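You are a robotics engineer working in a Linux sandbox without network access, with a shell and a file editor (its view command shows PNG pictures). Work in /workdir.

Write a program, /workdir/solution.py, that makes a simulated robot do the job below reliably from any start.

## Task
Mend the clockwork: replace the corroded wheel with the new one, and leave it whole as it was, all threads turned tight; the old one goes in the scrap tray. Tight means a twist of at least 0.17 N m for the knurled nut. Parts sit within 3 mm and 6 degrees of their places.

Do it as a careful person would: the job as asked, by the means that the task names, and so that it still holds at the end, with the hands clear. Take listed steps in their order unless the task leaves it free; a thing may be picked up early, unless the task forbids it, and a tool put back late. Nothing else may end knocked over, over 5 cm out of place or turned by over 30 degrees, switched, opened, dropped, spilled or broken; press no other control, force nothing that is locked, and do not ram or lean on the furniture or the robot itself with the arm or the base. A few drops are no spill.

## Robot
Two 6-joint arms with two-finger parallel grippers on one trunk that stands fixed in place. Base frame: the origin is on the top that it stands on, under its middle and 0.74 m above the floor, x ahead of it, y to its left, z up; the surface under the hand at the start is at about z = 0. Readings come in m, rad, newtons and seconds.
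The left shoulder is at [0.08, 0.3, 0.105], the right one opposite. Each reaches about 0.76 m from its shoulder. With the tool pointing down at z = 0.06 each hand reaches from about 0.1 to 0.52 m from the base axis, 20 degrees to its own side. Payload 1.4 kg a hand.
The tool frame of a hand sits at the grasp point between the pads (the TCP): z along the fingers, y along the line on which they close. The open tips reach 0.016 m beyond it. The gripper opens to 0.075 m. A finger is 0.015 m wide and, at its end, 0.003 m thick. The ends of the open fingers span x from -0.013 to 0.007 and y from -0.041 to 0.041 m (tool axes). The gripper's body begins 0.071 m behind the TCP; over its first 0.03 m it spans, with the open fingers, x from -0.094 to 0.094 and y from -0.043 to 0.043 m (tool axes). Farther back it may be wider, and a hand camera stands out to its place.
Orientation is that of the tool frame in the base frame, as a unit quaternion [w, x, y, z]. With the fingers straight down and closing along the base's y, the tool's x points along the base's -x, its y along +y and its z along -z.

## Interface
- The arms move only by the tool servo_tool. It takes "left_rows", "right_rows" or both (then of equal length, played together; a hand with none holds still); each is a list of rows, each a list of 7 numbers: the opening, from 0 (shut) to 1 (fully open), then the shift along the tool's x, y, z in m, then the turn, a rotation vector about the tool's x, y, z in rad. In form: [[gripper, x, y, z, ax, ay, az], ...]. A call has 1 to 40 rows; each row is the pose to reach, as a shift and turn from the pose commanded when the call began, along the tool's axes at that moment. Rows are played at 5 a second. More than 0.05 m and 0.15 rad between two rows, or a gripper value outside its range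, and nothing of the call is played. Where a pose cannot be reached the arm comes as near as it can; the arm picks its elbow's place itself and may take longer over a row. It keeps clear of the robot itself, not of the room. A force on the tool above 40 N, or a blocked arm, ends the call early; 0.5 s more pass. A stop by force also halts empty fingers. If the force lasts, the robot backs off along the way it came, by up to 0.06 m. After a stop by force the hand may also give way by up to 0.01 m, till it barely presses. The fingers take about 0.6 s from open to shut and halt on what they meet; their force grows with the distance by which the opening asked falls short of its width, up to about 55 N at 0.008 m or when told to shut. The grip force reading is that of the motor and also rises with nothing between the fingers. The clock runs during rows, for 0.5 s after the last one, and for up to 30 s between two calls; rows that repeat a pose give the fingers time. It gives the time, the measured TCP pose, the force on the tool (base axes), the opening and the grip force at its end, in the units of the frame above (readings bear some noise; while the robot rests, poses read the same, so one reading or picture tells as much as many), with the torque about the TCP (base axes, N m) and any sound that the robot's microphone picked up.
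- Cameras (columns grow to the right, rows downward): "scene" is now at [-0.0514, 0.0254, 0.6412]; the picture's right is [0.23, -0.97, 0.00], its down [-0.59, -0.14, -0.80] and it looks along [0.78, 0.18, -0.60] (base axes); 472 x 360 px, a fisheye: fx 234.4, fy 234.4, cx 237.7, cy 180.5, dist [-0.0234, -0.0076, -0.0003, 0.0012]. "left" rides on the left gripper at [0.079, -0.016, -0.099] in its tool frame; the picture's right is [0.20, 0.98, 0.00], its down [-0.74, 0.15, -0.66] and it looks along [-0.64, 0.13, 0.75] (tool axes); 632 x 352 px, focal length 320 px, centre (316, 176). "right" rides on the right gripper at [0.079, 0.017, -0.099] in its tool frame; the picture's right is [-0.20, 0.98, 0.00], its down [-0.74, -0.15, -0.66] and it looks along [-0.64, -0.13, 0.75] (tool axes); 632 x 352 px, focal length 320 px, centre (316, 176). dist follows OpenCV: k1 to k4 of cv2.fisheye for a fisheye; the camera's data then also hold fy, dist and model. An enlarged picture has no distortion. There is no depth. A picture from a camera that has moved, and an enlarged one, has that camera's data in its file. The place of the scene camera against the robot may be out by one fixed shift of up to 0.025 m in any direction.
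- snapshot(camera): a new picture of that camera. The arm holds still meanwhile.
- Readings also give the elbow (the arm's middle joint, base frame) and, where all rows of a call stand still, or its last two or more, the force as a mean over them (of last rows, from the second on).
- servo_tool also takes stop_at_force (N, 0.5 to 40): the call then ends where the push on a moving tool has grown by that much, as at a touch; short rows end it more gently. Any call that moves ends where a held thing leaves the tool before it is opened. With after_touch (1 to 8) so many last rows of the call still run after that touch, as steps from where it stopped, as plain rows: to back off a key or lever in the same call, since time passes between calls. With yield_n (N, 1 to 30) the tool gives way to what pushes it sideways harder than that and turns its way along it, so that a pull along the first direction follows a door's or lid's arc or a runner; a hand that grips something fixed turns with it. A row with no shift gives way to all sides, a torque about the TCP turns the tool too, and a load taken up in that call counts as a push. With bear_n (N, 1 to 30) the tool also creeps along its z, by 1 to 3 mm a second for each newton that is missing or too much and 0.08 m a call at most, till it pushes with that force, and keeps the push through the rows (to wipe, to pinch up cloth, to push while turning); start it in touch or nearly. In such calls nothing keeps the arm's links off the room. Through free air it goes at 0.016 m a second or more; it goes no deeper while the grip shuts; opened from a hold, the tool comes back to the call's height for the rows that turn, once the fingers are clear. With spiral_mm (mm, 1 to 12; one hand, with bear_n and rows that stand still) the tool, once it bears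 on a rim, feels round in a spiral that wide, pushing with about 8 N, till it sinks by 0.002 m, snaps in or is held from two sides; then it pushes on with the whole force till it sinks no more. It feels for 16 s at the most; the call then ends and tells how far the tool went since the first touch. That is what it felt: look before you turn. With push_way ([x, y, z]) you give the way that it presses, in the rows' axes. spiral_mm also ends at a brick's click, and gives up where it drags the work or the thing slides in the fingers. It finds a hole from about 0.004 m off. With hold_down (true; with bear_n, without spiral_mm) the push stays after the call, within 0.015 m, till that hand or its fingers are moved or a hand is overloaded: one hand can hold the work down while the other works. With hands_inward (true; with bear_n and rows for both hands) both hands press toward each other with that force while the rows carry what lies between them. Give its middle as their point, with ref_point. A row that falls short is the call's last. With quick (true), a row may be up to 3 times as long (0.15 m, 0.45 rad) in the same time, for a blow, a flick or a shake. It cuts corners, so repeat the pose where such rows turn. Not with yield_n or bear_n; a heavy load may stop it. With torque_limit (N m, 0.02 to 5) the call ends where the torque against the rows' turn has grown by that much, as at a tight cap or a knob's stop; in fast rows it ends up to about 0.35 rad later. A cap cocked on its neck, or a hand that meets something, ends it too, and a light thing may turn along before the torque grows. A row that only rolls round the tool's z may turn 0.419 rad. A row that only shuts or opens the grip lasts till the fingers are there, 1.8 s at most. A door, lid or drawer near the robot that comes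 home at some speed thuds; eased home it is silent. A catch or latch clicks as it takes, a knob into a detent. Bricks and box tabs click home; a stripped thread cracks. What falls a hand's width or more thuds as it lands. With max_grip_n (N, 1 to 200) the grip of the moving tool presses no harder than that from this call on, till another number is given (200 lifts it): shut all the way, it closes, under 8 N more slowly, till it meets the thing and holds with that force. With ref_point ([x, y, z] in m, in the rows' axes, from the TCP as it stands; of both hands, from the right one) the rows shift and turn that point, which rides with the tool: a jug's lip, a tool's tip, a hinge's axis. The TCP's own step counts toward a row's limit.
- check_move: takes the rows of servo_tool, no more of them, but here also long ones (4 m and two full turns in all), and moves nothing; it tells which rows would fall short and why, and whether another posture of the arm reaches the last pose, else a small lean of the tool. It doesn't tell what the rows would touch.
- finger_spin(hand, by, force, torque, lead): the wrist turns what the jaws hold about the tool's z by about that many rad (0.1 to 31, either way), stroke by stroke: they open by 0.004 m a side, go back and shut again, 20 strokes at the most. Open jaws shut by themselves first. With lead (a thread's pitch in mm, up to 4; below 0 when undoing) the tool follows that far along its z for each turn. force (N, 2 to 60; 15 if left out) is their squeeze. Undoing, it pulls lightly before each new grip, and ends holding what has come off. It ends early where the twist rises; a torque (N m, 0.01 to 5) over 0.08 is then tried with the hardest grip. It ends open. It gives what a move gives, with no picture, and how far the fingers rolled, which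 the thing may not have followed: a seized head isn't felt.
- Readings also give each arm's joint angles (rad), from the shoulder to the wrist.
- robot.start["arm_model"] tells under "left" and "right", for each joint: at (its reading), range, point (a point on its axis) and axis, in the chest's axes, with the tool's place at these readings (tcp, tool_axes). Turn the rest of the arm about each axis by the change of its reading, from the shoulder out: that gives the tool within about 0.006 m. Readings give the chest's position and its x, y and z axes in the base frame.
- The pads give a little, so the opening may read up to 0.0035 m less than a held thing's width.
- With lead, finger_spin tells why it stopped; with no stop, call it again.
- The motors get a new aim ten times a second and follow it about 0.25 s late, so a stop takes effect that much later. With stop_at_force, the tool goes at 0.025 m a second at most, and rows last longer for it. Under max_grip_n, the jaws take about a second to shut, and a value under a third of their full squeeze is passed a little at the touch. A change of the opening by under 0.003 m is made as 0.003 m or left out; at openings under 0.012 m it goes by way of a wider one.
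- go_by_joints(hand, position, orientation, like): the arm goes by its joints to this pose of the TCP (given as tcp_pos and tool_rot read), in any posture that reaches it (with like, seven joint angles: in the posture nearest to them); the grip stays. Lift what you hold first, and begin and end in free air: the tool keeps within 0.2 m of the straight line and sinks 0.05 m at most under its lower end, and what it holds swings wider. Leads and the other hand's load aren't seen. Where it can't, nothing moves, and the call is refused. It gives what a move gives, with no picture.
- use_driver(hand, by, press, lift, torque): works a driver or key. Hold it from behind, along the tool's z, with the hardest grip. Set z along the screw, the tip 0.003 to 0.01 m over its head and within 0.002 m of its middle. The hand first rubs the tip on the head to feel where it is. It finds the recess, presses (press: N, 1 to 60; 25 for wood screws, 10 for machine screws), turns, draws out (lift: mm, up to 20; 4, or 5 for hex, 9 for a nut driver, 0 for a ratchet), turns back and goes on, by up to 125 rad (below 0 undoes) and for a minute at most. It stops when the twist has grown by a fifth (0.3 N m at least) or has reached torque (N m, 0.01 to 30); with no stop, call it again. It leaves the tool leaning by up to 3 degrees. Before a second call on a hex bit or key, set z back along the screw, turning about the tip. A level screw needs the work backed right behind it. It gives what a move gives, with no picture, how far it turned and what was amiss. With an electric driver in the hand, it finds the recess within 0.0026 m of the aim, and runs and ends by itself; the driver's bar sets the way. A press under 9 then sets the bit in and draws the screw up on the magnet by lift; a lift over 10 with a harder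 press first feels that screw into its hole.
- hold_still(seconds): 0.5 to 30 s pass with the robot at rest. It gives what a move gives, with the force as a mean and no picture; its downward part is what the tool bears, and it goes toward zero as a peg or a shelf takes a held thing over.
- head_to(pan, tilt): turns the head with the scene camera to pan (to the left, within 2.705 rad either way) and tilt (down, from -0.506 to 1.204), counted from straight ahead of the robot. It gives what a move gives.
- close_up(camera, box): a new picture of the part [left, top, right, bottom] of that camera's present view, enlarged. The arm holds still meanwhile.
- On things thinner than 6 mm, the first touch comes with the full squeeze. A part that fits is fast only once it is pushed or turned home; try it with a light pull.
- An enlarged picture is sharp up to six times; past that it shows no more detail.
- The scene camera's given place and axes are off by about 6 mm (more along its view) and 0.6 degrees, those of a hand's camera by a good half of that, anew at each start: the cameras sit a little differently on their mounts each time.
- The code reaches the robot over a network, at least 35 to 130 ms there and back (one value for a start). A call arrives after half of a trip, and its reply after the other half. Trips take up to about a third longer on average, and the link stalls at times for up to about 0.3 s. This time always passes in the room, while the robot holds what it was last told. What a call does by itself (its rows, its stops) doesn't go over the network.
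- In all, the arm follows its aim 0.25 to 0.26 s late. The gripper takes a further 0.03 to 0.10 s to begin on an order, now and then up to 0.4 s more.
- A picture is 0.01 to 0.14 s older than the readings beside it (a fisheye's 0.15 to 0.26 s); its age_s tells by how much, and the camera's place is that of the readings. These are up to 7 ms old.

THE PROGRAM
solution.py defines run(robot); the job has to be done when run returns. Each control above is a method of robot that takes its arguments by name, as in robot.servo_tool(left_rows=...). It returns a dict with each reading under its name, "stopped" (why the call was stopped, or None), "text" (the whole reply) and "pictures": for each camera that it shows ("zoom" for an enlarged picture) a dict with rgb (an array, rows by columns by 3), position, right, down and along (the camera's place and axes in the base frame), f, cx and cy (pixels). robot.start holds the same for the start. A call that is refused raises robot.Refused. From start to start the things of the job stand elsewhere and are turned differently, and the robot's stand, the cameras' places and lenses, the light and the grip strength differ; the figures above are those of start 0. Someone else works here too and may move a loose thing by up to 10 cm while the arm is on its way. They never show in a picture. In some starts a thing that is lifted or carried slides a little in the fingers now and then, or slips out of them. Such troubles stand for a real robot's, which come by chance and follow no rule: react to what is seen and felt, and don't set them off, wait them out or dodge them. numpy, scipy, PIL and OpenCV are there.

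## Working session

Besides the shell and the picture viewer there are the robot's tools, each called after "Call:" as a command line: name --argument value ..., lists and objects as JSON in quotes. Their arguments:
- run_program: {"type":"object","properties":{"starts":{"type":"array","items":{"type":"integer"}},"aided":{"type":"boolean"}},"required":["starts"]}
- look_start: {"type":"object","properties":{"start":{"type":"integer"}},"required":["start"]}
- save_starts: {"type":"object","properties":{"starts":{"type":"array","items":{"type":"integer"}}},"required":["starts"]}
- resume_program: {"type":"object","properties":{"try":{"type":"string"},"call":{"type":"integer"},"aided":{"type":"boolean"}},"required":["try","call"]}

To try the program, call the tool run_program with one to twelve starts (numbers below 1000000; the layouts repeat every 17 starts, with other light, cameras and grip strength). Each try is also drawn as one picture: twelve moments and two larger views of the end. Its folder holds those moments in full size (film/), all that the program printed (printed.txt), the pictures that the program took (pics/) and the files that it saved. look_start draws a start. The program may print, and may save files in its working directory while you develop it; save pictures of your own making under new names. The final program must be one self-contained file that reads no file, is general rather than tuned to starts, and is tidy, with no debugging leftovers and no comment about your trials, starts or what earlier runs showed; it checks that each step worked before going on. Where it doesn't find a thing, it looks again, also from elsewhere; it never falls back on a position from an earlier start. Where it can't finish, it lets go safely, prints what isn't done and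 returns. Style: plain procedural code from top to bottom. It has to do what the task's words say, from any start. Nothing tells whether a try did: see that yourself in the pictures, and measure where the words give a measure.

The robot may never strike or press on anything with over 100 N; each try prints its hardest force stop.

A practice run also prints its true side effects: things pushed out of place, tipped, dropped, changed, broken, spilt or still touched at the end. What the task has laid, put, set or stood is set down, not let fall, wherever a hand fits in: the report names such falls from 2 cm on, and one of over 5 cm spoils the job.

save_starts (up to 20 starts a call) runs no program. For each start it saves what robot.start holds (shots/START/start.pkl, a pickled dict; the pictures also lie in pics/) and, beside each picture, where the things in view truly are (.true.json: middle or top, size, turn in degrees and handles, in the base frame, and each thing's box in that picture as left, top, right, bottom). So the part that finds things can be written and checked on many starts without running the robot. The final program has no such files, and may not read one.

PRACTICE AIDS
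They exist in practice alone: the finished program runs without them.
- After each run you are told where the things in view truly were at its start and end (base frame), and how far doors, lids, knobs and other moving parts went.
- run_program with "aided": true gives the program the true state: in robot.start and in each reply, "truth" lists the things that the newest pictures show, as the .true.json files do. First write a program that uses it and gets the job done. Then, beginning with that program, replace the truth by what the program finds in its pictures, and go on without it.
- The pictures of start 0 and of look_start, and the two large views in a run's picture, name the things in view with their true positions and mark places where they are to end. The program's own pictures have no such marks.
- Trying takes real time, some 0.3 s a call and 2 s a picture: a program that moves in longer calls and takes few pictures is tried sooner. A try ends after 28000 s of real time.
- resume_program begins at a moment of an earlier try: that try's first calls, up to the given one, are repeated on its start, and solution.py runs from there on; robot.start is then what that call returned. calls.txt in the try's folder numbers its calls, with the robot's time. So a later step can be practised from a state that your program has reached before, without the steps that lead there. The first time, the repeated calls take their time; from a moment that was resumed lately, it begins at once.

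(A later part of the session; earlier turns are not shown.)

```bash
cd /workdir/dev; cat arm.py scene.py
```

```text
# ---------------------------------------------------------------- the arms

JOINTS = [0, 1, 3, 4, 5, 6]
ARM = {}
WORLD = {"stand": None, "fitted": {}, "loose": {}, "held": {}}


def tool_reading(reply, hand):
    return frame(reply[hand + "_tcp_pos"], Rotation.from_quat(np.roll(reply[hand + "_tool_rot"], -1)).as_matrix())


def take_readings(reply):
    for hand, arm in ARM.items():
        q = np.array(reply[hand + "_joint angles"])[JOINTS]
        moved = np.abs(q - arm["q"])
        if moved.max() > 0.002:
            arm["P"][:6, :6] += np.diag(np.minimum(0.0015 + 0.03 * moved, 0.006) ** 2)
        arm.update(q=q, read=tool_reading(reply, hand), width=reply[hand + "_grip_width"],
                   force=np.array(reply[hand + "_wrist_force"]), moment=np.array(reply[hand + "_moment"]))
    return reply


def set_up_arms(start):
    for hand in ("left", "right"):
        model, chest = start["arm_model"][hand], np.array(start["chest position"])
        home = frame(model["tcp"] + chest, Rotation.from_matrix(np.array(model["tool_axes"]).T).as_matrix())
        pic = start["pictures"][hand]
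        mount = inv(tool_reading(start, hand)) @ view_of(pic)["pose"]
        ARM[hand] = {"at": np.array(model["at"])[JOINTS], "range": np.array(model["range"])[JOINTS],
                     "point": np.array(model["point"])[JOINTS] + chest, "axis": unit(np.array(model["axis"])[JOINTS]),
                     "home": home, "resting": False, "known": False, "q": np.array(model["at"])[JOINTS], "grip": 1.0, "aim": tool_reading(start, hand),
                     "told mount": mount, "mount": mount, "error": np.zeros(9),
                     "lens": (pic["f"], np.array([pic["cx"], pic["cy"]]), pic["rgb"].shape[:2]),
                     "P": np.diag(np.r_[np.radians([1.5, 1.2, 1.2, 2, 2, 2]), 0.011, 0.011, 0.002] ** 2)}
    take_readings(start)


def forward(hand, q):
    """Pose of the tool at the joint angles q, and its Jacobian in base axes."""
    arm = ARM[hand]
    T, points, axes = np.eye(4), [], []
    for point, axis, angle in zip(arm["point"], arm["axis"], q - arm["at"]):
        points.append(apply(T, point))
        axes.append(T[:3, :3] @ axis)
        R = rot(axis * angle)
        T = T @ frame(point - R @ point, R)
    T = T @ arm["home"]
    return T, np.vstack([np.cross(axes, T[:3, 3] - points).T, np.transpose(axes)])


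def true_tool(hand, read=None):
    """Where the tool truly is: its reading, corrected by the learnt joint offsets and base shift."""
    arm = ARM[hand]
    q, error = arm["q"], arm["error"]
    return (frame(error[6:]) @ forward(hand, q + error[:6])[0] @ inv(forward(hand, q)[0])
            @ (arm["read"] if read is None else read))


def joints_for(hand, W, margin=0.02):
    """Joint readings that truly bring the tool to W, or None if it is out of reach."""
    arm = ARM[hand]
    W = frame(-arm["error"][6:]) @ W
    d = W[:3, 3] - arm["point"][0]
    bearing = np.arctan2(d[1], d[0])
    twisted = (np.arctan2(-W[0, 1], W[1, 1]) - bearing + np.pi) % (2 * np.pi) - np.pi
    q = arm["at"].copy()
    q[0], q[5] = bearing * arm["axis"][0][2], np.clip(twisted * np.sign(arm["axis"][5][2]), -2, 2)
    lo, hi = arm["range"][:, 0] + margin + arm["error"][:6], arm["range"][:, 1] - margin + arm["error"][:6]
    lo[2] = 0.35
    scale = np.array([1, 1, 1, 0.2, 0.2, 0.2])
    for _ in range(25):
        T, J = forward(hand, q)
        e = np.r_[W[:3, 3] - T[:3, 3], rotvec(W[:3, :3] @ T[:3, :3].T)] * scale
        if np.linalg.norm(e) < 2e-5:
            return q - arm["error"][:6]
        J = J * scale[:, None]
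        step = np.linalg.solve(J.T @ J + 1e-5 * np.eye(6), J.T @ e)
        q = np.clip(q + step * min(1.0, 0.5 / np.abs(step).max()), lo, hi)
    return None


def reading_for(hand, W):
    """The reading at which the tool truly stands at W, for a W near its present pose."""
    arm = ARM[hand]
    q = arm["q"].copy()
    offset = inv(forward(hand, q)[0]) @ arm["read"]
    goal = frame(-arm["error"][6:]) @ W @ inv(offset)
    for _ in range(8):
        T, J = forward(hand, q + arm["error"][:6])
        e = np.r_[goal[:3, 3] - T[:3, 3], rotvec(goal[:3, :3] @ T[:3, :3].T)]
        q = q + np.linalg.solve(J.T @ J + 1e-6 * np.eye(6), J.T @ e)
    return forward(hand, q)[0] @ offset


def pointing(p, yaw, lean=0.0):
    """Tool pose at p, fingers down, camera looking toward yaw, finger tips leant that way by lean."""
    return frame(p, rot((0, 0, yaw)) @ rot((0, np.pi - lean, 0)))


def play(robot, hand, poses, grips=None, **options):
    """Send the tool through these poses (as readings), one row each."""
    arm = ARM[hand]
    grips = [arm["grip"]] * len(poses) if grips is None else grips
    rows = [[float(g), *map(float, untwist(inv(arm["aim"]) @ W))] for g, W in zip(grips, poses)]
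    reply = take_readings(robot.servo_tool(**{hand + "_rows": rows}, **options))
    arm.update(aim=arm["read"] if reply["stopped"] else poses[-1], grip=grips[-1])
    return reply


def between(A, B, step=0.03, turn=0.13):
    d = untwist(inv(A) @ B)
    n = int(max(1, np.ceil(np.linalg.norm(d[:3]) / step), np.ceil(np.linalg.norm(d[3:]) / turn)))
    return [A @ twist(d * i / n) for i in range(1, n + 1)]


def move(robot, hand, W, step=0.03, width=None, **options):
    """Straight move to the true pose W nearby."""
    poses = between(ARM[hand]["aim"], reading_for(hand, W), step)
    return play(robot, hand, poses, None if width is None else [width / 0.075] * len(poses), **options)


def swing(robot, hand, W, width=None):
    """Longer move through free air to the true pose W, joint by joint at an even height."""
    arm = ARM[hand]
    q0, q1 = arm["q"], joints_for(hand, W)
    A, B = forward(hand, q0)[0], forward(hand, q1)[0]
    path = [forward(hand, q0 + t * (q1 - q0))[0] for t in np.linspace(0, 1, 41)]
    for t, T in zip(np.linspace(0, 1, 41), path):
        T[2, 3] = max(T[2, 3], A[2, 3] + t * (B[2, 3] - A[2, 3]))
    d = np.array([untwist(inv(a) @ b) for a, b in zip(path, path[1:])])
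    cost = np.r_[0, np.cumsum(np.maximum(np.linalg.norm(d[:, :3], axis=1) / 0.04,
                                         np.linalg.norm(d[:, 3:], axis=1) / 0.24))]
    n = int(np.ceil(cost[-1] + 1e-6))
    poses = []
    for c in np.linspace(0, cost[-1], n + 1)[1:]:
        i = min(np.searchsorted(cost, c, side="right") - 1, 39)
        poses.append(path[i] @ twist(d[i] * (c - cost[i]) / max(cost[i + 1] - cost[i], 1e-9)))
    for i in range(0, len(poses), 40):
        part = poses[i:i + 40]
        reply = play(robot, hand, part, None if width is None else [width / 0.075] * len(part), quick=True)
    return reply


def set_grip(robot, hand, width, rows=1, **options):
    return play(robot, hand, [ARM[hand]["aim"]] * rows, [width / 0.075] * rows, **options)


# ---------------------------------------------------------------- looking with a hand

def look(robot, hand, point=None, size=None):
    """A picture of the hand's camera, enlarged to a field of that size round a point if one is given."""
    arm = ARM[hand]
    if point is None:
        view = view_of(robot.snapshot(camera=hand)["pictures"][hand])
    else:
        f, centre, (h, w) = arm["lens"]
        Q = apply(inv(true_tool(hand) @ arm["mount"]), point)
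        half = np.array([w, h]) / h * np.clip(f * size / Q[2], h / 6, h) / 2
        u = np.clip(Q[:2] / Q[2] * f + centre, half, (w, h) - half)
        box = [float(x) for x in (*(u - half), *(u + half))]
        view = view_of(robot.close_up(camera=hand, box=box)["pictures"]["zoom"])
    view["read"] = view["pose"] @ inv(arm["told mount"])
    for hull in finger_hulls(arm["width"]):
        u = pixels(view, apply(inv(arm["mount"]), hull))
        cv2.fillConvexPoly(view["free"], cv2.convexHull(np.round(u).astype(np.int32)), 0)
    view["free"] = cv2.erode(view["free"], np.ones((5, 5), np.uint8))
    return view


def camera_pose(hand, view):
    return true_tool(hand, view["read"]) @ ARM[hand]["mount"]


def calibrate_camera(hand, pic):
    """Find from the outline of the open fingers how the camera truly sits on the hand."""
    arm = ARM[hand]
    found = fit(view_of(pic), [(shape([finger_edges(0.075)]), np.eye(4))], inv(arm["told mount"]),
                spread(0.004, 0.01), tries=24)
    arm["mount"] = inv(found["pose"])
    return found["score"]


def movement_parts():
    return [(SHAPE["stand"], np.eye(4))] + [(SHAPE[name], B) for name, B in WORLD["fitted"].items()]


def held_part(hand):
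    if hand not in WORLD["held"]:
        return []
    name, B = WORLD["held"][hand]
    return [(SHAPE[name], inv(ARM[hand]["mount"]) @ B)]


def error_jacobian(hand, S):
    """How the pose S, as the hand's camera sees it, twists with the arm's errors."""
    T, J = forward(hand, ARM[hand]["q"] + ARM[hand]["error"][:6])
    J = np.c_[J, np.eye(6, 3)]
    J[:3] += np.cross(J[3:].T, S[:3, 3] - T[:3, 3] - ARM[hand]["error"][6:]).T
    return -np.kron(np.eye(2), S[:3, :3].T) @ J


def sight_stand(hand, view):
    """Learn the arm's present error from where the stand shows in its camera. False if it doesn't show."""
    arm, S = ARM[hand], WORLD["stand"]
    G = error_jacobian(hand, S)
    T0 = inv(camera_pose(hand, view)) @ S
    for extra, tries in ((0.0, 6 if arm["known"] else 150), (1.0, 100)):
        P = arm["P"] + extra * np.diag(np.r_[np.radians(np.full(6, 0.7)), 0.005, 0.005, 0.0005] ** 2)
        C = G @ P @ G.T
        found = fit(view, movement_parts(), T0, C, held_part(hand), tries)
        if found["score"] > 0.7:
            break
    trace("stand", hand, view, found, movement_parts(), held_part(hand), T0)
    if found["score"] < 0.55 or found["count"] < 30:
        return False
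    K = P @ G.T @ np.linalg.inv(C)
    for _ in range(4):
        arm["error"] = arm["error"] + K @ untwist(inv(S) @ camera_pose(hand, view) @ found["pose"])
    arm.update(P=P - K @ (C - found["cov"]) @ K.T, known=True)
    return True


# ---------------------------------------------------------------- the table as the head sees it

CELL = 0.0016
GRID = np.stack(np.meshgrid(np.arange(0.02, 0.57, CELL), np.arange(-0.54, 0.66, CELL), indexing="ij"), -1)


def top_view(views, z):
    """The pictures laid on the level plane at height z, each cell from the picture that has it nearest its middle."""
    P = np.dstack([GRID, np.full(GRID.shape[:2], z)])
    rgb, best = np.zeros(P.shape, np.uint8), np.ones(P.shape[:2])
    for view in views:
        u = pixels(view, apply(inv(view["pose"]), P)).astype(np.float32)
        off = np.abs(2 * u / (np.array(view["free"].shape[::-1]) - 1) - 1).max(2)
        rgb[off < best] = cv2.remap(view["rgb"], u[..., 0], u[..., 1], cv2.INTER_LINEAR)[off < best]
        best = np.minimum(best, off)
    return rgb


def edge_maps(rgb):
    """For 12 directions, how clearly an edge of the top view runs that way at each cell."""
    grad = gradients(rgb, 0.7)
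    total = grad[..., 0] + grad[..., 2] + 1e-12
    clear = total / (total + 0.035 ** 2)
    maps = []
    for a in np.arange(12) * np.pi / 12:
        across = grad @ np.float32([np.cos(a) ** 2, -np.sin(2 * a), np.sin(a) ** 2])
        maps.append(cv2.GaussianBlur(clear * (across / total) ** 6 - 0.2 * clear, (0, 0), 0.8))
    return maps


def scan(views, E, yaws, count):
    """The likeliest places (x, y, yaw) on the table for the level edges E."""
    stride = 1 if len(yaws) == 1 else 2
    level = np.round(E[:, 2] / 0.012)
    maps = {k: [np.pad(m, 90) for m in edge_maps(top_view(views, E[level == k, 2].mean()))] for k in set(level)}
    h, w = GRID.shape[:2]
    best, turn = np.full(GRID[::stride, ::stride, 0].shape, -1.0), np.zeros(GRID[::stride, ::stride, 0].shape)
    for yaw in yaws:
        cells = np.round(E[:, :3] @ rot((0, 0, yaw)).T / CELL).astype(int) + 90
        ways = np.round((np.arctan2(E[:, 4], E[:, 3]) + yaw) * 12 / np.pi).astype(int) % 12
        score = np.zeros(best.shape, np.float32)
        for (i, j, _), way, k in zip(cells, ways, level):
            score += maps[k][way][i:i + h:stride, j:j + w:stride]
        turn[score > best] = yaw
        best = np.maximum(best, score)
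    places = []
    for _ in range(count):
        i = np.unravel_index(best.argmax(), best.shape)
        p = GRID[::stride, ::stride][i]
        places.append((*p, turn[i], best[i] / len(E)))
        best[np.linalg.norm(GRID[::stride, ::stride] - p, axis=2) < 0.02] = -1
    return places


def find_tray(views):
    """Middle of the red scrap tray, or None."""
    rgb = top_view(views, 0.018).astype(np.float32) + 10
    red = (rgb[..., 0] > 1.8 * rgb[..., 1]) & (rgb[..., 1] < 1.25 * rgb[..., 2])
    red = cv2.morphologyEx(red.astype(np.uint8), cv2.MORPH_CLOSE, np.ones((5, 5), np.uint8))
    for contour in sorted(cv2.findContours(red, cv2.RETR_EXTERNAL, cv2.CHAIN_APPROX_SIMPLE)[0], key=cv2.contourArea)[::-1]:
        (j, i), sides, _ = cv2.minAreaRect(contour)
        if 0.095 < min(sides) * CELL and max(sides) * CELL < 0.145:
            return GRID[0, 0] + np.array([i, j]) * CELL
    return None


def bare_table(views):
    """Mask of the cells where the table is bare."""
    rgb = top_view(views, 0.0)
    colour = cv2.GaussianBlur(np.log(rgb.astype(np.float32) + 10), (0, 0), 1.5)
    tint = colour - colour.mean(2, keepdims=True)
    grad = gradients(rgb, 1.0)
    bare = (np.linalg.norm(tint - np.median(tint, (0, 1)), axis=2) < 0.15) & (grad[..., 0] + grad[..., 2] < 0.08 ** 2)
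    bare = cv2.erode((bare & rgb.any(2)).astype(np.uint8), np.ones((5, 5), np.uint8))
    _, label, stats, _ = cv2.connectedComponentsWithStats(bare, connectivity=4)
    return (bare > 0) & (stats[label, cv2.CC_STAT_AREA] * CELL ** 2 > 0.03)
```

```bash
cd /workdir/dev; cat plan.py job.py dbg.py e10.py
```

```text
# ---------------------------------------------------------------- choosing a hand, a grip and a place

TRAVEL_Z = 0.14
LEANS = (0.0, 0.15, 0.3, 0.45)


def yaw_of(T):
    return np.arctan2(T[1, 0], T[0, 0])


def heading(W):
    """The way that the camera of a tool at W looks."""
    return np.arctan2(-W[0, 1], W[1, 1])


def from_base(hand, p):
    return np.asarray(p)[..., :2] - ARM[hand]["point"][0][:2]


def bearing(hand, p):
    return np.arctan2(*from_base(hand, p)[::-1])


def raised(W, by):
    return frame((0, 0, by)) @ W


def seat(name):
    return WORLD["stand"] @ frame(SEAT[name])


def clearance(name, P):
    """How far a part that stands at P has to rise to be free."""
    return SHAPE[name]["pin"] + 0.005 if P[2, 3] > 0.03 else 0.03


def overhead(hand, W, z=TRAVEL_Z, margin=0.04):
    """The pose W at height z, leant outward as little as the arm needs to reach it, or None."""
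    x, y = unit(from_base(hand, W[:3, 3]))
    for lean in np.arange(0, 0.65, 0.1):
        H = frame((W[0, 3], W[1, 3], z), rot((y * lean, -x * lean, 0)) @ W[:3, :3])
        if joints_for(hand, H, margin) is not None:
            return H
    return None


def in_the_way(name, P):
    """Points on top of the movement that the gripper has to clear when it holds that part at P."""
    if P[2, 3] < 0.03:
        points = np.vstack([oblong(0.11, 0.06, 0.027, 20, 10), oblong(0.1, 0.027, 0.098, 20, 5)])[:, :3]
    else:
        points = np.vstack([apply(B, ring(r, top, x, y, 16)[:, :3]) for part, B in movement_parts()
                            for x, y, r, _, top, _ in part["cyls"]])
        points = points[np.linalg.norm(points[:, :2] - SEAT[name][:2], axis=1) > SHAPE[name]["radius"] + 0.002]
    return apply(WORLD["stand"], points)


def touches(W, width, points):
    x, y, z = apply(inv(W), points).T
    up = 0.018 - z
    fingers = (up > 0) & (x < 0.012) & (x > -0.0135 - 0.87 * up) & (np.abs(y) < width / 2 + 0.007 + 0.35 * up)
    return (fingers | ((z < -0.063) & (np.abs(x) < 0.105) & (np.abs(y) < 0.055))).any()


def usual_hold(name, lean, side=0.0):
    """Pose of a part in the tool's frame when it is taken with that lean."""
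    return inv(pointing((0, 0, SHAPE[name]["pad"] + 0.004 * lean), side, lean) @ frame((0.002, 0, -0.01)))


def tool_for(hand, name, P, B, margin=0.04):
    """A tool pose within reach at which the part, held at B, stands at P, or None. Round parts may spin."""
    ahead = bearing(hand, P[:3, 3]) - heading(P @ inv(B))
    points = in_the_way(name, P)
    for spin in [0.0] if name == "bridge" else ahead + np.array([0, 0.4, -0.4, 0.8, -0.8, 1.2, -1.2, 1.6, -1.6]):
        W = P @ flat(0, 0, 0, spin) @ inv(B)
        if (not touches(W, SHAPE[name]["width"] + 0.014, points)
                and all(joints_for(hand, raised(W, up), margin) is not None for up in (clearance(name, P), 0))
                and overhead(hand, W) is not None):
            return W
    return None


def choose_grip(name, places, hands=("left", "right")):
    """A hand and a hold with which the part can stand at all these places, or None."""
    far = {hand: max(np.linalg.norm(from_base(hand, P[:3, 3])) for P in places) for hand in hands}
    for lean in LEANS:
        for hand in sorted(far, key=far.get):
            for side in (np.pi / 2, -np.pi / 2) if name == "bridge" else (0.0,):
                B = usual_hold(name, lean, side)
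                if far[hand] < 0.52 and all(tool_for(hand, name, P, B, 0.09) is not None for P in places):
                    return hand, B
    return None


def footprint(name):
    """Circles (x, radius) that cover a part."""
    if name == "bridge":
        return [(0.0, 0.04)] + [(x, 0.014) for x in (-0.09, -0.065, -0.04, 0.04, 0.065, 0.09)]
    return [(0.0, SHAPE[name]["radius"])]


def free_place(hand, name, B, near):
    """A place on the bare table, close to the point near, where this hand can set the part down, or None."""
    local = apply(inv(WORLD["stand"]), np.dstack([GRID, np.zeros(GRID.shape[:2])]))
    bare = WORLD["bare"] & ((np.abs(local[..., 0]) > 0.115) | (np.abs(local[..., 1]) > 0.065))
    for other, P in WORLD["loose"].items():
        for x, r in footprint(other):
            bare &= np.linalg.norm(GRID - apply(P, (x, 0, 0))[:2], axis=2) > r
    room = cv2.distanceTransform(np.pad(bare, 1).astype(np.uint8), cv2.DIST_L2, 5)[1:-1, 1:-1] * CELL
    spots = GRID[::6, ::6].reshape(-1, 2)
    out = from_base(hand, spots)
    radius, options = np.linalg.norm(out, axis=1), []
    for turn in (0, 0.5, -0.5, 1, -1, 1.5, -1.5) if name == "bridge" else (0,):
        yaw = np.arctan2(out[:, 1], out[:, 0]) + turn - heading(inv(B))
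        gap = np.full(len(spots), 1.0)
        for x, r in footprint(name):
            i, j = np.round((spots + x * np.c_[np.cos(yaw), np.sin(yaw)] - GRID[0, 0]) / CELL).astype(int).T
            gap = np.minimum(gap, room[np.clip(i, 0, len(room) - 1), np.clip(j, 0, room.shape[1] - 1)] - r)
        cost = (np.linalg.norm(spots - near[:2], axis=1) + 6 * np.maximum(0.035 - gap, 0) + 0.02 * abs(turn)
                + 2 * np.maximum(np.abs(radius - 0.28) - 0.08, 0) + 3 * np.maximum(spots[:, 0] - 0.37, 0))
        ok = (gap > 0.016) & (radius > 0.16) & (radius < 0.44) & (np.linalg.norm(spots, axis=1) > 0.16)
        options += list(np.c_[cost, spots, yaw][ok])
    for _, x, y, yaw in sorted(options, key=lambda option: option[0])[:600]:
        if tool_for(hand, name, flat(x, y, 0, yaw), B, 0.12) is not None:
            return flat(x, y, 0, yaw)
    return None


def nut_grip(name):
    """The hand, the lean and the range of headings that give the longest strokes on a nut."""
    P, best = seat(name), (0.0, None)
    for hand in ARM:
        ahead = bearing(hand, P[:3, 3])
        far = np.linalg.norm(from_base(hand, P[:3, 3]))
        for lean in LEANS if far < 0.52 else ():
            span = 0.0
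            while span < 1.99 and all(joints_for(hand, nut_pose(name, ahead + s, lean, 0.008), 0.05) is not None
                                      for s in (span + 0.1, -span - 0.1)):
                span += 0.1
            if span - lean - far > best[0] and tool_for(hand, name, P, usual_hold(name, lean), 0.07) is not None:
                best = (span - lean - far, (hand, lean, ahead - span, ahead + span))
            if span > 1.7:
                break
    return best[1]


def nut_pose(name, yaw, lean, rise):
    return flat(*seat(name)[:3, 3] + (0, 0, rise), yaw) @ inv(usual_hold(name, lean))


# ---------------------------------------------------------------- going about

def rest(robot, hand):
    """Fold an arm out to its side."""
    if not ARM[hand]["resting"]:
        rise(robot, hand)
        way = 1.4 if hand == "left" else -1.4
        swing(robot, hand, pointing((*(ARM[hand]["point"][0][:2] + 0.19 * np.array([np.cos(way), np.sin(way)])), 0.155), way))
        ARM[hand]["resting"] = True


def rise(robot, hand):
    W = true_tool(hand)
    if W[2, 3] < TRAVEL_Z - 0.006:
        move(robot, hand, overhead(hand, W, margin=0.01))


def travel(robot, hand, W, width=None, z=TRAVEL_Z):
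    """Bring the tool over the pose W, with the other arm out of the way."""
    rest(robot, "right" if hand == "left" else "left")
    rise(robot, hand)
    ARM[hand]["resting"] = False
    return swing(robot, hand, overhead(hand, W, z, 0.02), width)


def trim(robot, hand, W, within=0.001, axes=(1, 1, 1)):
    """Make up for what the soft arm falls short of the pose W."""
    for _ in range(3):
        short = (W - true_tool(hand))[:3, 3] * axes
        if np.linalg.norm(short) < within or np.linalg.norm(short) > 0.008:
            break
        play(robot, hand, [frame(0.8 * short) @ ARM[hand]["aim"]])


def lag(hand):
    return (ARM[hand]["read"] - ARM[hand]["aim"])[:3, 3]


def head_zoom(robot, point, size):
    pic = WORLD["lens"]
    Q = apply(inv(WORLD["head"] @ view_of(pic)["pose"]), point)
    half = max(pic["f"] * size / 2 / np.linalg.norm(Q), 40)
    u = unit(Q[:2]) * np.arccos(unit(Q)[2]) * pic["f"] + (pic["cx"], pic["cy"])
    u = np.clip(u, half, np.array(pic["rgb"].shape[1::-1]) - half)
    view = view_of(robot.close_up(camera="scene", box=[float(x) for x in (*(u - half), *(u + half))])["pictures"]["zoom"])
    view["pose"] = WORLD["head"] @ view["pose"]
    return view


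def survey(robot):
    for hand in ARM:
        rest(robot, hand)
    robot.head_to(pan=0.0, tilt=0.95)
    WORLD["lens"] = robot.snapshot(camera="scene")["pictures"]["scene"]
    return [head_zoom(robot, (x, y, 0), 0.43) for x in (0.19, 0.39) for y in (-0.33, 0.03, 0.39)]


def meet_stand(robot, hand):
    """A first look of this hand at the whole stand."""
    S = WORLD["stand"]
    yaw = yaw_of(S) + np.pi / 2
    yaw += np.pi * (np.cos(yaw - bearing(hand, S[:3, 3])) < 0)
    out = from_base(hand, S[:3, 3])
    p = S[:2, 3] - 0.035 * np.array([np.cos(yaw), np.sin(yaw)]) - unit(out) * max(np.linalg.norm(out) - 0.4, 0)
    travel(robot, hand, pointing((*p, 0), yaw), 0.06, 0.16)
    return sight_stand(hand, look(robot, hand))


def stroke(robot, hand, name, lean, a, b, rise_a, rise_b, grip, rate=0.42, **options):
    """Open, go back to the heading a, shut to the width grip, and turn the nut to the heading b."""
    def arc(y0, y1, z0, z1, step):
        n = max(1, int(np.ceil(abs(y1 - y0) / step)))
        return [forward(hand, joints_for(hand, nut_pose(name, y0 + (y1 - y0) * i / n, lean, z0 + (z1 - z0) * i / n), -0.03))[0]
                for i in range(1, n + 1)]
    now = (heading(ARM[hand]["aim"]) - (a + b) / 2 + np.pi) % (2 * np.pi) - np.pi + (a + b) / 2
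    back, turn = arc(now, a, rise_a, rise_a, 0.42), arc(a, b, rise_a, rise_b, rate)
    grips = [0.035 / 0.075] * (len(back) + 2) + [grip / 0.075] * (len(turn) + 1)
    return play(robot, hand, [ARM[hand]["aim"]] + back + back[-1:] * 2 + turn, grips, quick=True, **options)


import pickle, time, os
np.set_printoptions(precision=4, suppress=True, linewidth=170)
DBG = {"n": 0, "f": open("trace.txt", "w"), "log": [], "t": 0}


def say(*a):
    print("[%d %.0fs]" % (len(DBG["log"]), DBG["t"]), *a, file=DBG["f"], flush=True)


def trace(tag, hand, view, found, parts, others, T0):
    DBG["n"] += 1
    im = view["rgb"].copy()
    im[view["free"] == 0] = im[view["free"] == 0] // 2 + np.array([0, 0, 50], np.uint8)
    E = seen_edges(view, parts, found["pose"], others)
    for p in pixels(view, apply(found["pose"], E[:, :3])):
        cv2.circle(im, tuple(np.round(p * 16).astype(int)), 10, (255, 0, 0), -1, cv2.LINE_AA, 4)
    cv2.putText(im, "%s %.2f" % (tag, found["score"]), (3, 28), 0, 0.45, (255, 255, 0), 1)
    cv2.imwrite("v%03d.jpg" % DBG["n"], im[:, :, ::-1], [cv2.IMWRITE_JPEG_QUALITY, 92])
    D = inv(T0) @ found["pose"]
    ref = inv(T0)[:3, 3] + 0.13 * inv(T0)[:3, 2] if tag == "stand" else np.zeros(3)
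    say("v%03d" % DBG["n"], tag, hand, "s %.2f n %d" % (found["score"], found["count"]), "d", ((apply(D, ref) - ref) * 1000).round(1), np.degrees(rotvec(D[:3, :3])).round(1))
    pickle.dump({"tag": tag, "hand": hand, "call": len(DBG["log"]), "found": found, "T0": T0, "others": others, "parts": parts, "free": np.packbits(view["free"]),
                 "png": cv2.imencode(".png", view["rgb"])[1], "pic": DBG.get("pic"), "ARM": ARM, "WORLD": WORLD}, open("v%03d.pkl" % DBG["n"], "wb"))


class Log:
    def __init__(s, robot):
        s.r = robot; s.start = robot.start; s.Refused = robot.Refused

    def __getattr__(s, name):
        f = getattr(s.r, name)

        def g(**k):
            t = time.time(); r = f(**k)
            rr = {a: b for a, b in r.items() if a != 'pictures'}
            rr['pictures'] = {c: {a: b for a, b in p.items() if a != 'rgb'} for c, p in r.get('pictures', {}).items()}
            if rr['pictures']: DBG["pic"] = list(rr['pictures'].values())[0]
            DBG["log"].append((len(DBG["log"]) + 1, name, k, rr, time.time() - t)); DBG["t"] = r.get("time_s", DBG["t"])
            if r["stopped"]: say("STOPPED", name, r["stopped"])
            extra = [l for l in r["text"].split("\n") if not l.startswith(("left_", "right_", "time_s", "chest", "head pan", "left joints", "right joints"))]
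            if extra and name not in ("snapshot", "close_up"): say(name, " | ".join(extra))
            return r
        return g


def state(hand, tag=""):
    a = ARM[hand]; W = true_tool(hand)
    say(tag, hand, "stand-frame", (apply(inv(WORLD["stand"]), W[:3, 3]) * 1000).round(1), "lag", ((a["read"] - a["aim"])[:3, 3] * 1000).round(1),
        "tilt", np.degrees(W[:2, 2]).round(1), "q6 %.2f" % a["q"][5], "F", a["force"], "M", a["moment"], "w", a["width"])


def checkpoint(name):
    pickle.dump((ARM, WORLD), open("ck_%d_%s.pkl" % (len(DBG["log"]), name), "wb"))


def restore(path):
    a, w = pickle.load(open(path, "rb")); ARM.update(a); WORLD.update(w)


def run(robot):
    try:
        main(Log(robot))
    finally:
        pickle.dump(DBG["log"], open("log.pkl", "wb"))


def restore_v(robot, path):
    d = pickle.load(open(path, "rb")); ARM.update(d["ARM"]); WORLD.update(d["WORLD"])
    if "left_tcp_pos" in robot.start:
        take_readings(robot.start)
        for a in ARM.values(): a["aim"] = a["read"]; a["grip"] = a["width"] / 0.075


def park(robot, hand, name, P=None):
    B = WORLD["held"][hand][1]
    if P is None: P = free_place(hand, name, B, true_tool(hand)[:3, 3])
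    W = tool_for(hand, name, P, B); say("park", name, P[:3, 3], np.degrees(yaw_of(P)))
    travel(robot, hand, W)
    move(robot, hand, raised(W, 0.012)); state(hand, "low")
    move(robot, hand, raised(W, -0.004), 0.006); state(hand, "down")
    set_grip(robot, hand, GRASP[name][1] + 0.014); del WORLD["held"][hand]; WORLD["loose"][name] = P
    move(robot, hand, raised(W, 0.03)); photo(robot, hand, "parked " + name, P, 2.4 * GRASP[name][2]); photo(robot, hand, "parked " + name, P, None)


def photo(robot, hand, tag, P, size):
    v = look(robot, hand, None if size is None else P[:3, 3] + (0, 0, 0.008), size)
    DBG["n"] += 1; say("p%03d" % DBG["n"], tag, size)
    cv2.imwrite("p%03d.png" % DBG["n"], v["rgb"][:, :, ::-1])
    pickle.dump({"tag": tag, "hand": hand, "pic": DBG["pic"], "free": np.packbits(v["free"]), "cam": camera_pose(hand, v), "P": P, "ARM": ARM, "WORLD": WORLD}, open("p%03d.pkl" % DBG["n"], "wb"))


def main(robot):
    set_up_arms(robot.start)
    for h in ARM: say(h, calibrate_camera(h, robot.start["pictures"][h]))
    WORLD["head"] = np.eye(4)
    views = survey(robot); del WORLD["lens"]
    E = np.vstack([oblong(0.0996, 0.0495, 0.0267, 16, 8), oblong(0.11, 0.0599, 0.0217, 12, 6), oblong(0.0997, 0.0117, 0.085, 12, 1), ring(0.026, 0.0975, n=20)])
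    x, y, yaw, _ = scan(views, E, np.arange(0, np.pi, 0.04), 1)[0]
    S = WORLD["stand"] = flat(x, y, 0, yaw - np.pi); WORLD["bare"] = bare_table(views); tray = find_tray(views)
    WORLD["fitted"] = {n: frame(SEAT[n]) for n in SEAT if n != "new"}
    for name in ("nut 1", "nut 2"):
        hand, lean, a, b = nut_grip(name); say(name, hand, lean, a, b)
        if not ARM[hand]["known"]: meet_stand(robot, hand)
        W = nut_pose(name, a + 0.5, lean, 0)
        travel(robot, hand, W, 0.037); sight_stand(hand, look(robot, hand))
        move(robot, hand, W); sight_stand(hand, look(robot, hand)); state(hand, "at nut")
        del WORLD["fitted"][name]; turns = 0
        for k in range(40):
            up = min(turns, 6) * 0.001
            stroke(robot, hand, name, lean, a, b, up, up + 0.0035, 0.0); turns += (b - a) / 6.283; state(hand, "turns %.1f" % turns)
            if turns > 6:
                move(robot, hand, nut_pose(name, b, lean, 0.014)); state(hand, "pull")
                if lag(hand)[2] > -0.0035: break
                move(robot, hand, nut_pose(name, b, lean, 0.006))
        B = usual_hold(name, lean); WORLD["held"][hand] = name, B
        move(robot, hand, raised(true_tool(hand), 0.006)); rise(robot, hand)
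        photo(robot, hand, "held " + name, true_tool(hand) @ B, 0.03); photo(robot, hand, "held " + name, true_tool(hand) @ B, None)
        park(robot, hand, name)
    for name in ("bridge", "escape", "third", "old"):
        checkpoint(name)
        P = seat(name); T = flat(*tray, 0.004)
        hand, B = choose_grip(name, [P] + ([T] if name == "old" else []))
        if not ARM[hand]["known"]: meet_stand(robot, hand)
        W = tool_for(hand, name, P, B)
        travel(robot, hand, W, GRASP[name][1] + 0.014); sight_stand(hand, look(robot, hand))
        photo(robot, hand, "over " + name, P, 0.07)
        move(robot, hand, W); sight_stand(hand, look(robot, hand)); trim(robot, hand, W); state(hand, "at " + name)
        photo(robot, hand, "at " + name, P, 0.06)
        set_grip(robot, hand, 0); state(hand, "shut"); del WORLD["fitted"][name]; WORLD["held"][hand] = name, B
        move(robot, hand, raised(W, clearance(name, P)), 0.01); state(hand, "lifted")
        sight_stand(hand, look(robot, hand))
        rise(robot, hand)
        photo(robot, hand, "held " + name, true_tool(hand) @ B, 0.06); photo(robot, hand, "held " + name, true_tool(hand) @ B, None)
        park(robot, hand, name, T if name == "old" else None)
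    checkpoint("bare")
    for yaw, dx in ((-0.9, 0), (0, 0.0), (0.9, 0.0)):
        p = apply(S, (0.01, 0, 0)); y = yaw_of(S) + np.pi / 2 + yaw; d = 0.03 * np.array([np.cos(y), np.sin(y), 0])
        travel(robot, "left", pointing(p - d, y), 0.075, 0.125); sight_stand("left", look(robot, "left"))
        photo(robot, "left", "arbors", frame(p + (0, 0, 0.05)), 0.09)
    photo(robot, "left", "arbor", frame(apply(S, (-0.009, -0.012, 0.075))), 0.03)
```

```bash
cd /workdir/dev; cat ph.py t_scene.py util.py mont.py; ls ../runs; ls ../runs/014_start24 | head -100; ls ../shots; cat ../shots/0/pics/000_scene.true.json 2>/dev/null | head -120
```

```text
import pickle,json,glob,time,sys
exec(''.join(open('/workdir/dev/'+f).read() for f in 'vis.py fit.py shapes.py arm.py scene.py plan.py'.split()))
from util import load,grid,save,dots
np.set_printoptions(precision=4,suppress=True,linewidth=170)
def photo(n,run='014_start24'):
    d=pickle.load(open(f'/workdir/runs/{run}/p{n:03d}.pkl','rb')); pic=dict(d['pic']); pic['rgb']=cv2.imread(f'/workdir/runs/{run}/p{n:03d}.png')[:,:,::-1].copy()
    v=view_of(pic); v['free']=np.unpackbits(d['free'])[:v['free'].size].reshape(v['free'].shape); d['v']=v; return d
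def bright(im): return np.clip(255*(im/max(np.percentile(im,99),1))**0.7,0,255).astype(np.uint8)
def rect(v,T,z,R=0.036,n=360):
    g=np.linspace(-R,R,n); P=np.dstack([*np.meshgrid(g,-g),np.full((n,n),z)])
    u=pixels(v,apply(T,P)).astype(np.float32); return cv2.remap(v['rgb'],u[...,0],u[...,1],cv2.INTER_CUBIC)
_J={}
def vtrace(f):
    d=pickle.load(open(f,'rb')); pic=dict(d['pic']); run=f[:f.rindex('/')]
    if 'png' in d: pic['rgb']=cv2.imdecode(d['png'],1)
    else:
        if run not in _J: _J[run]=[(j,json.load(open(j))) for j in sorted(glob.glob(run+'/pics/*.json')) if 'true' not in j]
        j=min(_J[run],key=lambda a:np.abs(np.array(a[1]['position'])-pic['position']).sum()+abs(a[1]['f']-pic['f']))[0]
        pic['rgb']=cv2.imread(j[:-5]+'.png')[:,:,::-1].copy()
    v=view_of(pic); v['free']=np.unpackbits(d['free'])[:v['free'].size].reshape(v['free'].shape); d['v']=v; return d
NEW={'nut 1':'first nut','nut 2':'second nut','old':'old wheel','new':'new wheel','third':'third wheel','escape':'escape wheel'}
def nm(n): return NEW.get(n,n)
def show(v,parts,T,others=()):
    im=bright(v['rgb']); E=seen_edges(v,parts,T,others); dots(im,pixels(v,apply(T,E[:,:3])),(255,0,0)); return im
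def mm(D): return (untwist(D)*[1e3,1e3,1e3,57.3,57.3,57.3]).round(1)
import pickle,json,glob,time,sys
exec(open('vis.py').read()+open('fit.py').read()+open('shapes.py').read()+open('arm.py').read()+open('scene.py').read())
from util import load,grid,save
def surveys():
    for d in sorted(glob.glob('/workdir/runs/01[23]_start*')):
        s=int(d.split('start')[1]); T={}
        for f in glob.glob(f'/workdir/shots/{s%17}/pics/*.true.json'):
            for t in json.load(open(f))['things']: T.setdefault(t['name'],t)
        yield s,[view_of(load(f)) for f in sorted(glob.glob(d+'/pics/*zoom.png'))],T
if __name__=='__main__':
    I=[]
    E=np.vstack([oblong(0.0996, 0.0495, 0.0267, 16, 8), oblong(0.11, 0.0599, 0.0217, 12, 6), oblong(0.0997,0.0117,0.085,12,1), ring(0.026,0.0975,n=20)])
    Ew=np.vstack([ring(0.0293,0.003,n=40)])
    for s,V,T in surveys():
        t=time.time(); p=scan(V,E,np.arange(0,np.pi,0.04),2); t1=time.time()-t
        w=scan(V,Ew,[0],4); tr=find_tray(V); b=bare_table(V)
        c=T['movement stand']; e=np.array(p[0][:2])-c['centre'][:2]
        print(s,'stand',(e*1000).round(), ((np.degrees(p[0][2])-c['yaw']+90)%180-90).round(1), '%.2f %.2f'%(p[0][3],p[1][3]), 'tray',None if tr is None else ((tr-T['scrap tray']['centre'][:2])*1000).round(),
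           'wheel',[(int(np.hypot(*(np.array(q[:2])-T['new wheel']['centre'][:2]))*1000),round(float(q[3]),2)) for q in w],'%.1f %.1f'%(t1,time.time()-t))
        im=top_view(V,0.0); im[b]=im[b]//2+np.uint8([0,70,0]); im=im[::-1,::-1].copy(); cv2.putText(im,str(s),(3,14),0,.5,(255,255,0),1); I.append(cv2.resize(im,None,fx=.5,fy=.5,interpolation=cv2.INTER_AREA))
    save('m',grid(I,3))
import json,cv2,numpy as np,pickle,glob
np.set_printoptions(precision=4,suppress=True,linewidth=150)
def load(f):
    d=json.load(open(f[:-4]+'.json')); d={k:(np.array(v) if isinstance(v,list) else v) for k,v in d.items()}
    d['rgb']=cv2.imread(f)[:,:,::-1].copy(); return d
def dots(im,u,col,sc=1):
    for p in u:
        if abs(p).max()<5000: cv2.circle(im,tuple(np.round(((p+0.5)*sc-0.5)*16).astype(int)),12,col,-1,cv2.LINE_AA,4)
def grid(I,cols):
    H=max(i.shape[0] for i in I);W=max(i.shape[1] for i in I)
    M=np.zeros((H*((len(I)+cols-1)//cols),W*cols,3),np.uint8)
    for k,i in enumerate(I): M[k//cols*H:k//cols*H+i.shape[0],k%cols*W:k%cols*W+i.shape[1]]=i
    return M
def save(name,im): cv2.imwrite('/workdir/pics/'+name+'.png',im[:,:,::-1])
import sys,cv2,numpy as np,glob
# mont.py out cols scale files...
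out,cols,sc=sys.argv[1],int(sys.argv[2]),float(sys.argv[3])
I=[]
for f in sys.argv[4:]:
    im=cv2.imread(f); im=cv2.resize(im,None,fx=sc,fy=sc,interpolation=cv2.INTER_AREA if sc<1 else cv2.INTER_CUBIC)
    cv2.putText(im,f.split('/')[-1][:-4],(3,12),0,0.45,(0,255,255),1); I.append(im)
H=max(i.shape[0] for i in I);W=max(i.shape[1] for i in I)
M=np.zeros((H*((len(I)+cols-1)//cols),W*cols,3),np.uint8)
for k,i in enumerate(I): M[k//cols*H:k//cols*H+i.shape[0],k%cols*W:k%cols*W+i.shape[1]]=i
cv2.imwrite('/workdir/pics/'+out+'.png',M); print(M.shape)
002_start7
003_start7
004_start7
005_start7
006_start7
007_start7
008_start7
009_start7
010_start7
011_start7
012_start17
012_start19
013_start22
013_start23
013_start24
013_start25
013_start26
013_start28
013_start29
013_start30
013_start32
013_start33
014_start24
calls.txt
ck_121_third.pkl
ck_144_old.pkl
ck_167_bare.pkl
ck_76_bridge.pkl
ck_98_escape.pkl
film
film.png
log.pkl
p004.pkl
p004.png
p005.pkl
p005.png
p006.pkl
p006.png
p007.pkl
p007.png
p011.pkl
p011.png
p012.pkl
p012.png
p013.pkl
p013.png
p014.pkl
p014.png
p016.pkl
p016.png
p018.pkl
p018.png
p020.pkl
p020.png
p021.pkl
p021.png
p022.pkl
p022.png
p023.pkl
p023.png
p025.pkl
p025.png
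p027.pkl
p027.png
p029.pkl
p029.png
p030.pkl
p030.png
p031.pkl
p031.png
p032.pkl
p032.png
p034.pkl
p034.png
p036.pkl
p036.png
p038.pkl
p038.png
p039.pkl
p039.png
p040.pkl
p040.png
p041.pkl
p041.png
p043.pkl
p043.png
p045.pkl
p045.png
p047.pkl
p047.png
p048.pkl
p048.png
p049.pkl
p049.png
p050.pkl
p050.png
p052.pkl
p052.png
p054.pkl
p054.png
p056.pkl
p056.png
p057.pkl
p057.png
pics
printed.txt
solution.py
trace.txt
v001.jpg
v001.pkl
v002.jpg
v002.pkl
v003.jpg
v003.pkl
v008.jpg
v008.pkl
v009.jpg
v009.pkl
v010.jpg
v010.pkl
v015.jpg
v015.pkl
v017.jpg
0
1
10
11
12
13
14
15
16
2
3
4
5
6
7
8
9
{"time_s": 0.0, "things": [{"name": "movement stand", "centre": [0.226, 0.327, 0.048], "size": [0.22, 0.12, 0.096], "yaw": -100.0, "tilt": 0, "foot_top_z": [0.0, 0.096], "box": [142, 245, 201, 308]}, {"name": "third wheel", "centre": [0.227, 0.302, 0.059], "size": [0.052, 0.052, 0.025], "yaw": -100.0, "tilt": 0, "foot_top_z": [0.046, 0.071], "box": [153, 261, 172, 278]}, {"name": "escape wheel", "centre": [0.207, 0.276, 0.066], "size": [0.042, 0.042, 0.025], "yaw": -100.0, "tilt": 0, "foot_top_z": [0.053, 0.078], "box": [160, 271, 175, 283]}, {"name": "new wheel", "centre": [0.214, 0.09, 0.013], "size": [0.06, 0.06, 0.025], "yaw": -42.0, "tilt": 8, "foot_top_z": [-0.004, 0.031], "box": [223, 289, 245, 307]}, {"name": "dial bridge", "centre": [0.226, 0.327, 0.09], "size": [0.2, 0.054, 0.016], "yaw": -100.0, "tilt": 0, "foot_top_z": [0.082, 0.098], "box": [142, 251, 184, 280]}, {"name": "knurled nut", "centre": [0.21, 0.24, 0.091], "size": [0.025, 0.025, 0.013], "yaw": -100.0, "tilt": 0, "foot_top_z": [0.085, 0.098], "box": [172, 268, 183, 277]}, {"name": "corroded wheel", "centre": [0.215, 0.338, 0.052], "size": [0.06, 0.06, 0.025], "yaw": -100.0, "tilt": 0, "foot_top_z": [0.039, 0.064], "box":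 [143, 265, 160, 280]}, {"name": "movement scrap", "top": [0.395, 0.48, 0.004], "size": [0.114, 0.104], "yaw": -90.0}, {"name": "card carrier", "centre": [0.39, -0.31, 0.029], "size": [0.038, 0.192, 0.058], "yaw": 0.0, "tilt": 0, "foot_top_z": [0.0, 0.058], "box": [337, 246, 393, 276]}, {"name": "lens board", "centre": [0.3, -0.31, 0.037], "size": [0.021, 0.12, 0.074], "yaw": 0.0, "tilt": 0, "foot_top_z": [0.0, 0.074], "box": [346, 268, 394, 299]}, {"name": "scrap tray", "centre": [0.395, 0.48, 0.011], "size": [0.12, 0.11, 0.022], "yaw": -90.0, "tilt": 0, "foot_top_z": [0.0, 0.022], "box": [141, 213, 162, 242]}, {"name": "eye hood", "centre": [0.199, -0.31, 0.031], "size": [0.047, 0.122, 0.062], "yaw": 0.0, "tilt": 0, "foot_top_z": [0.0, 0.062], "box": [347, 294, 394, 331]}, {"name": "leaflet", "centre": [0.553, 0.096, 0.133], "size": [0.42, 0.193, 0.265], "yaw": -96.0, "tilt": 0, "foot_top_z": [0.0, 0.265], "box": [191, 136, 327, 249]}, {"name": "slide rail", "centre": [0.43, -0.595, 0.011], "size": [0.3, 0.032, 0.022], "yaw": -90.0, "tilt": 0, "foot_top_z": [0.0, 0.022], "box": [388, 239, 452, 281]}, {"name": "peg board", "centre": [0.23, 0.01, 0.012], "size": [0.09, 0.21, 0.024], "yaw": -112.0, "tilt": 0, "foot_top_z": [0.0, 0.024], "box": [228, 264, 295, 336]}, {"name": "leaflet", "centre": [0.604, -0.585, 0.133], "size": [0.42, 0.193, 0.265], "yaw": -90.0, "tilt": 0, "foot_top_z": [0.0, 0.265], "box": [366, 164, 463, 249]}]}
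```

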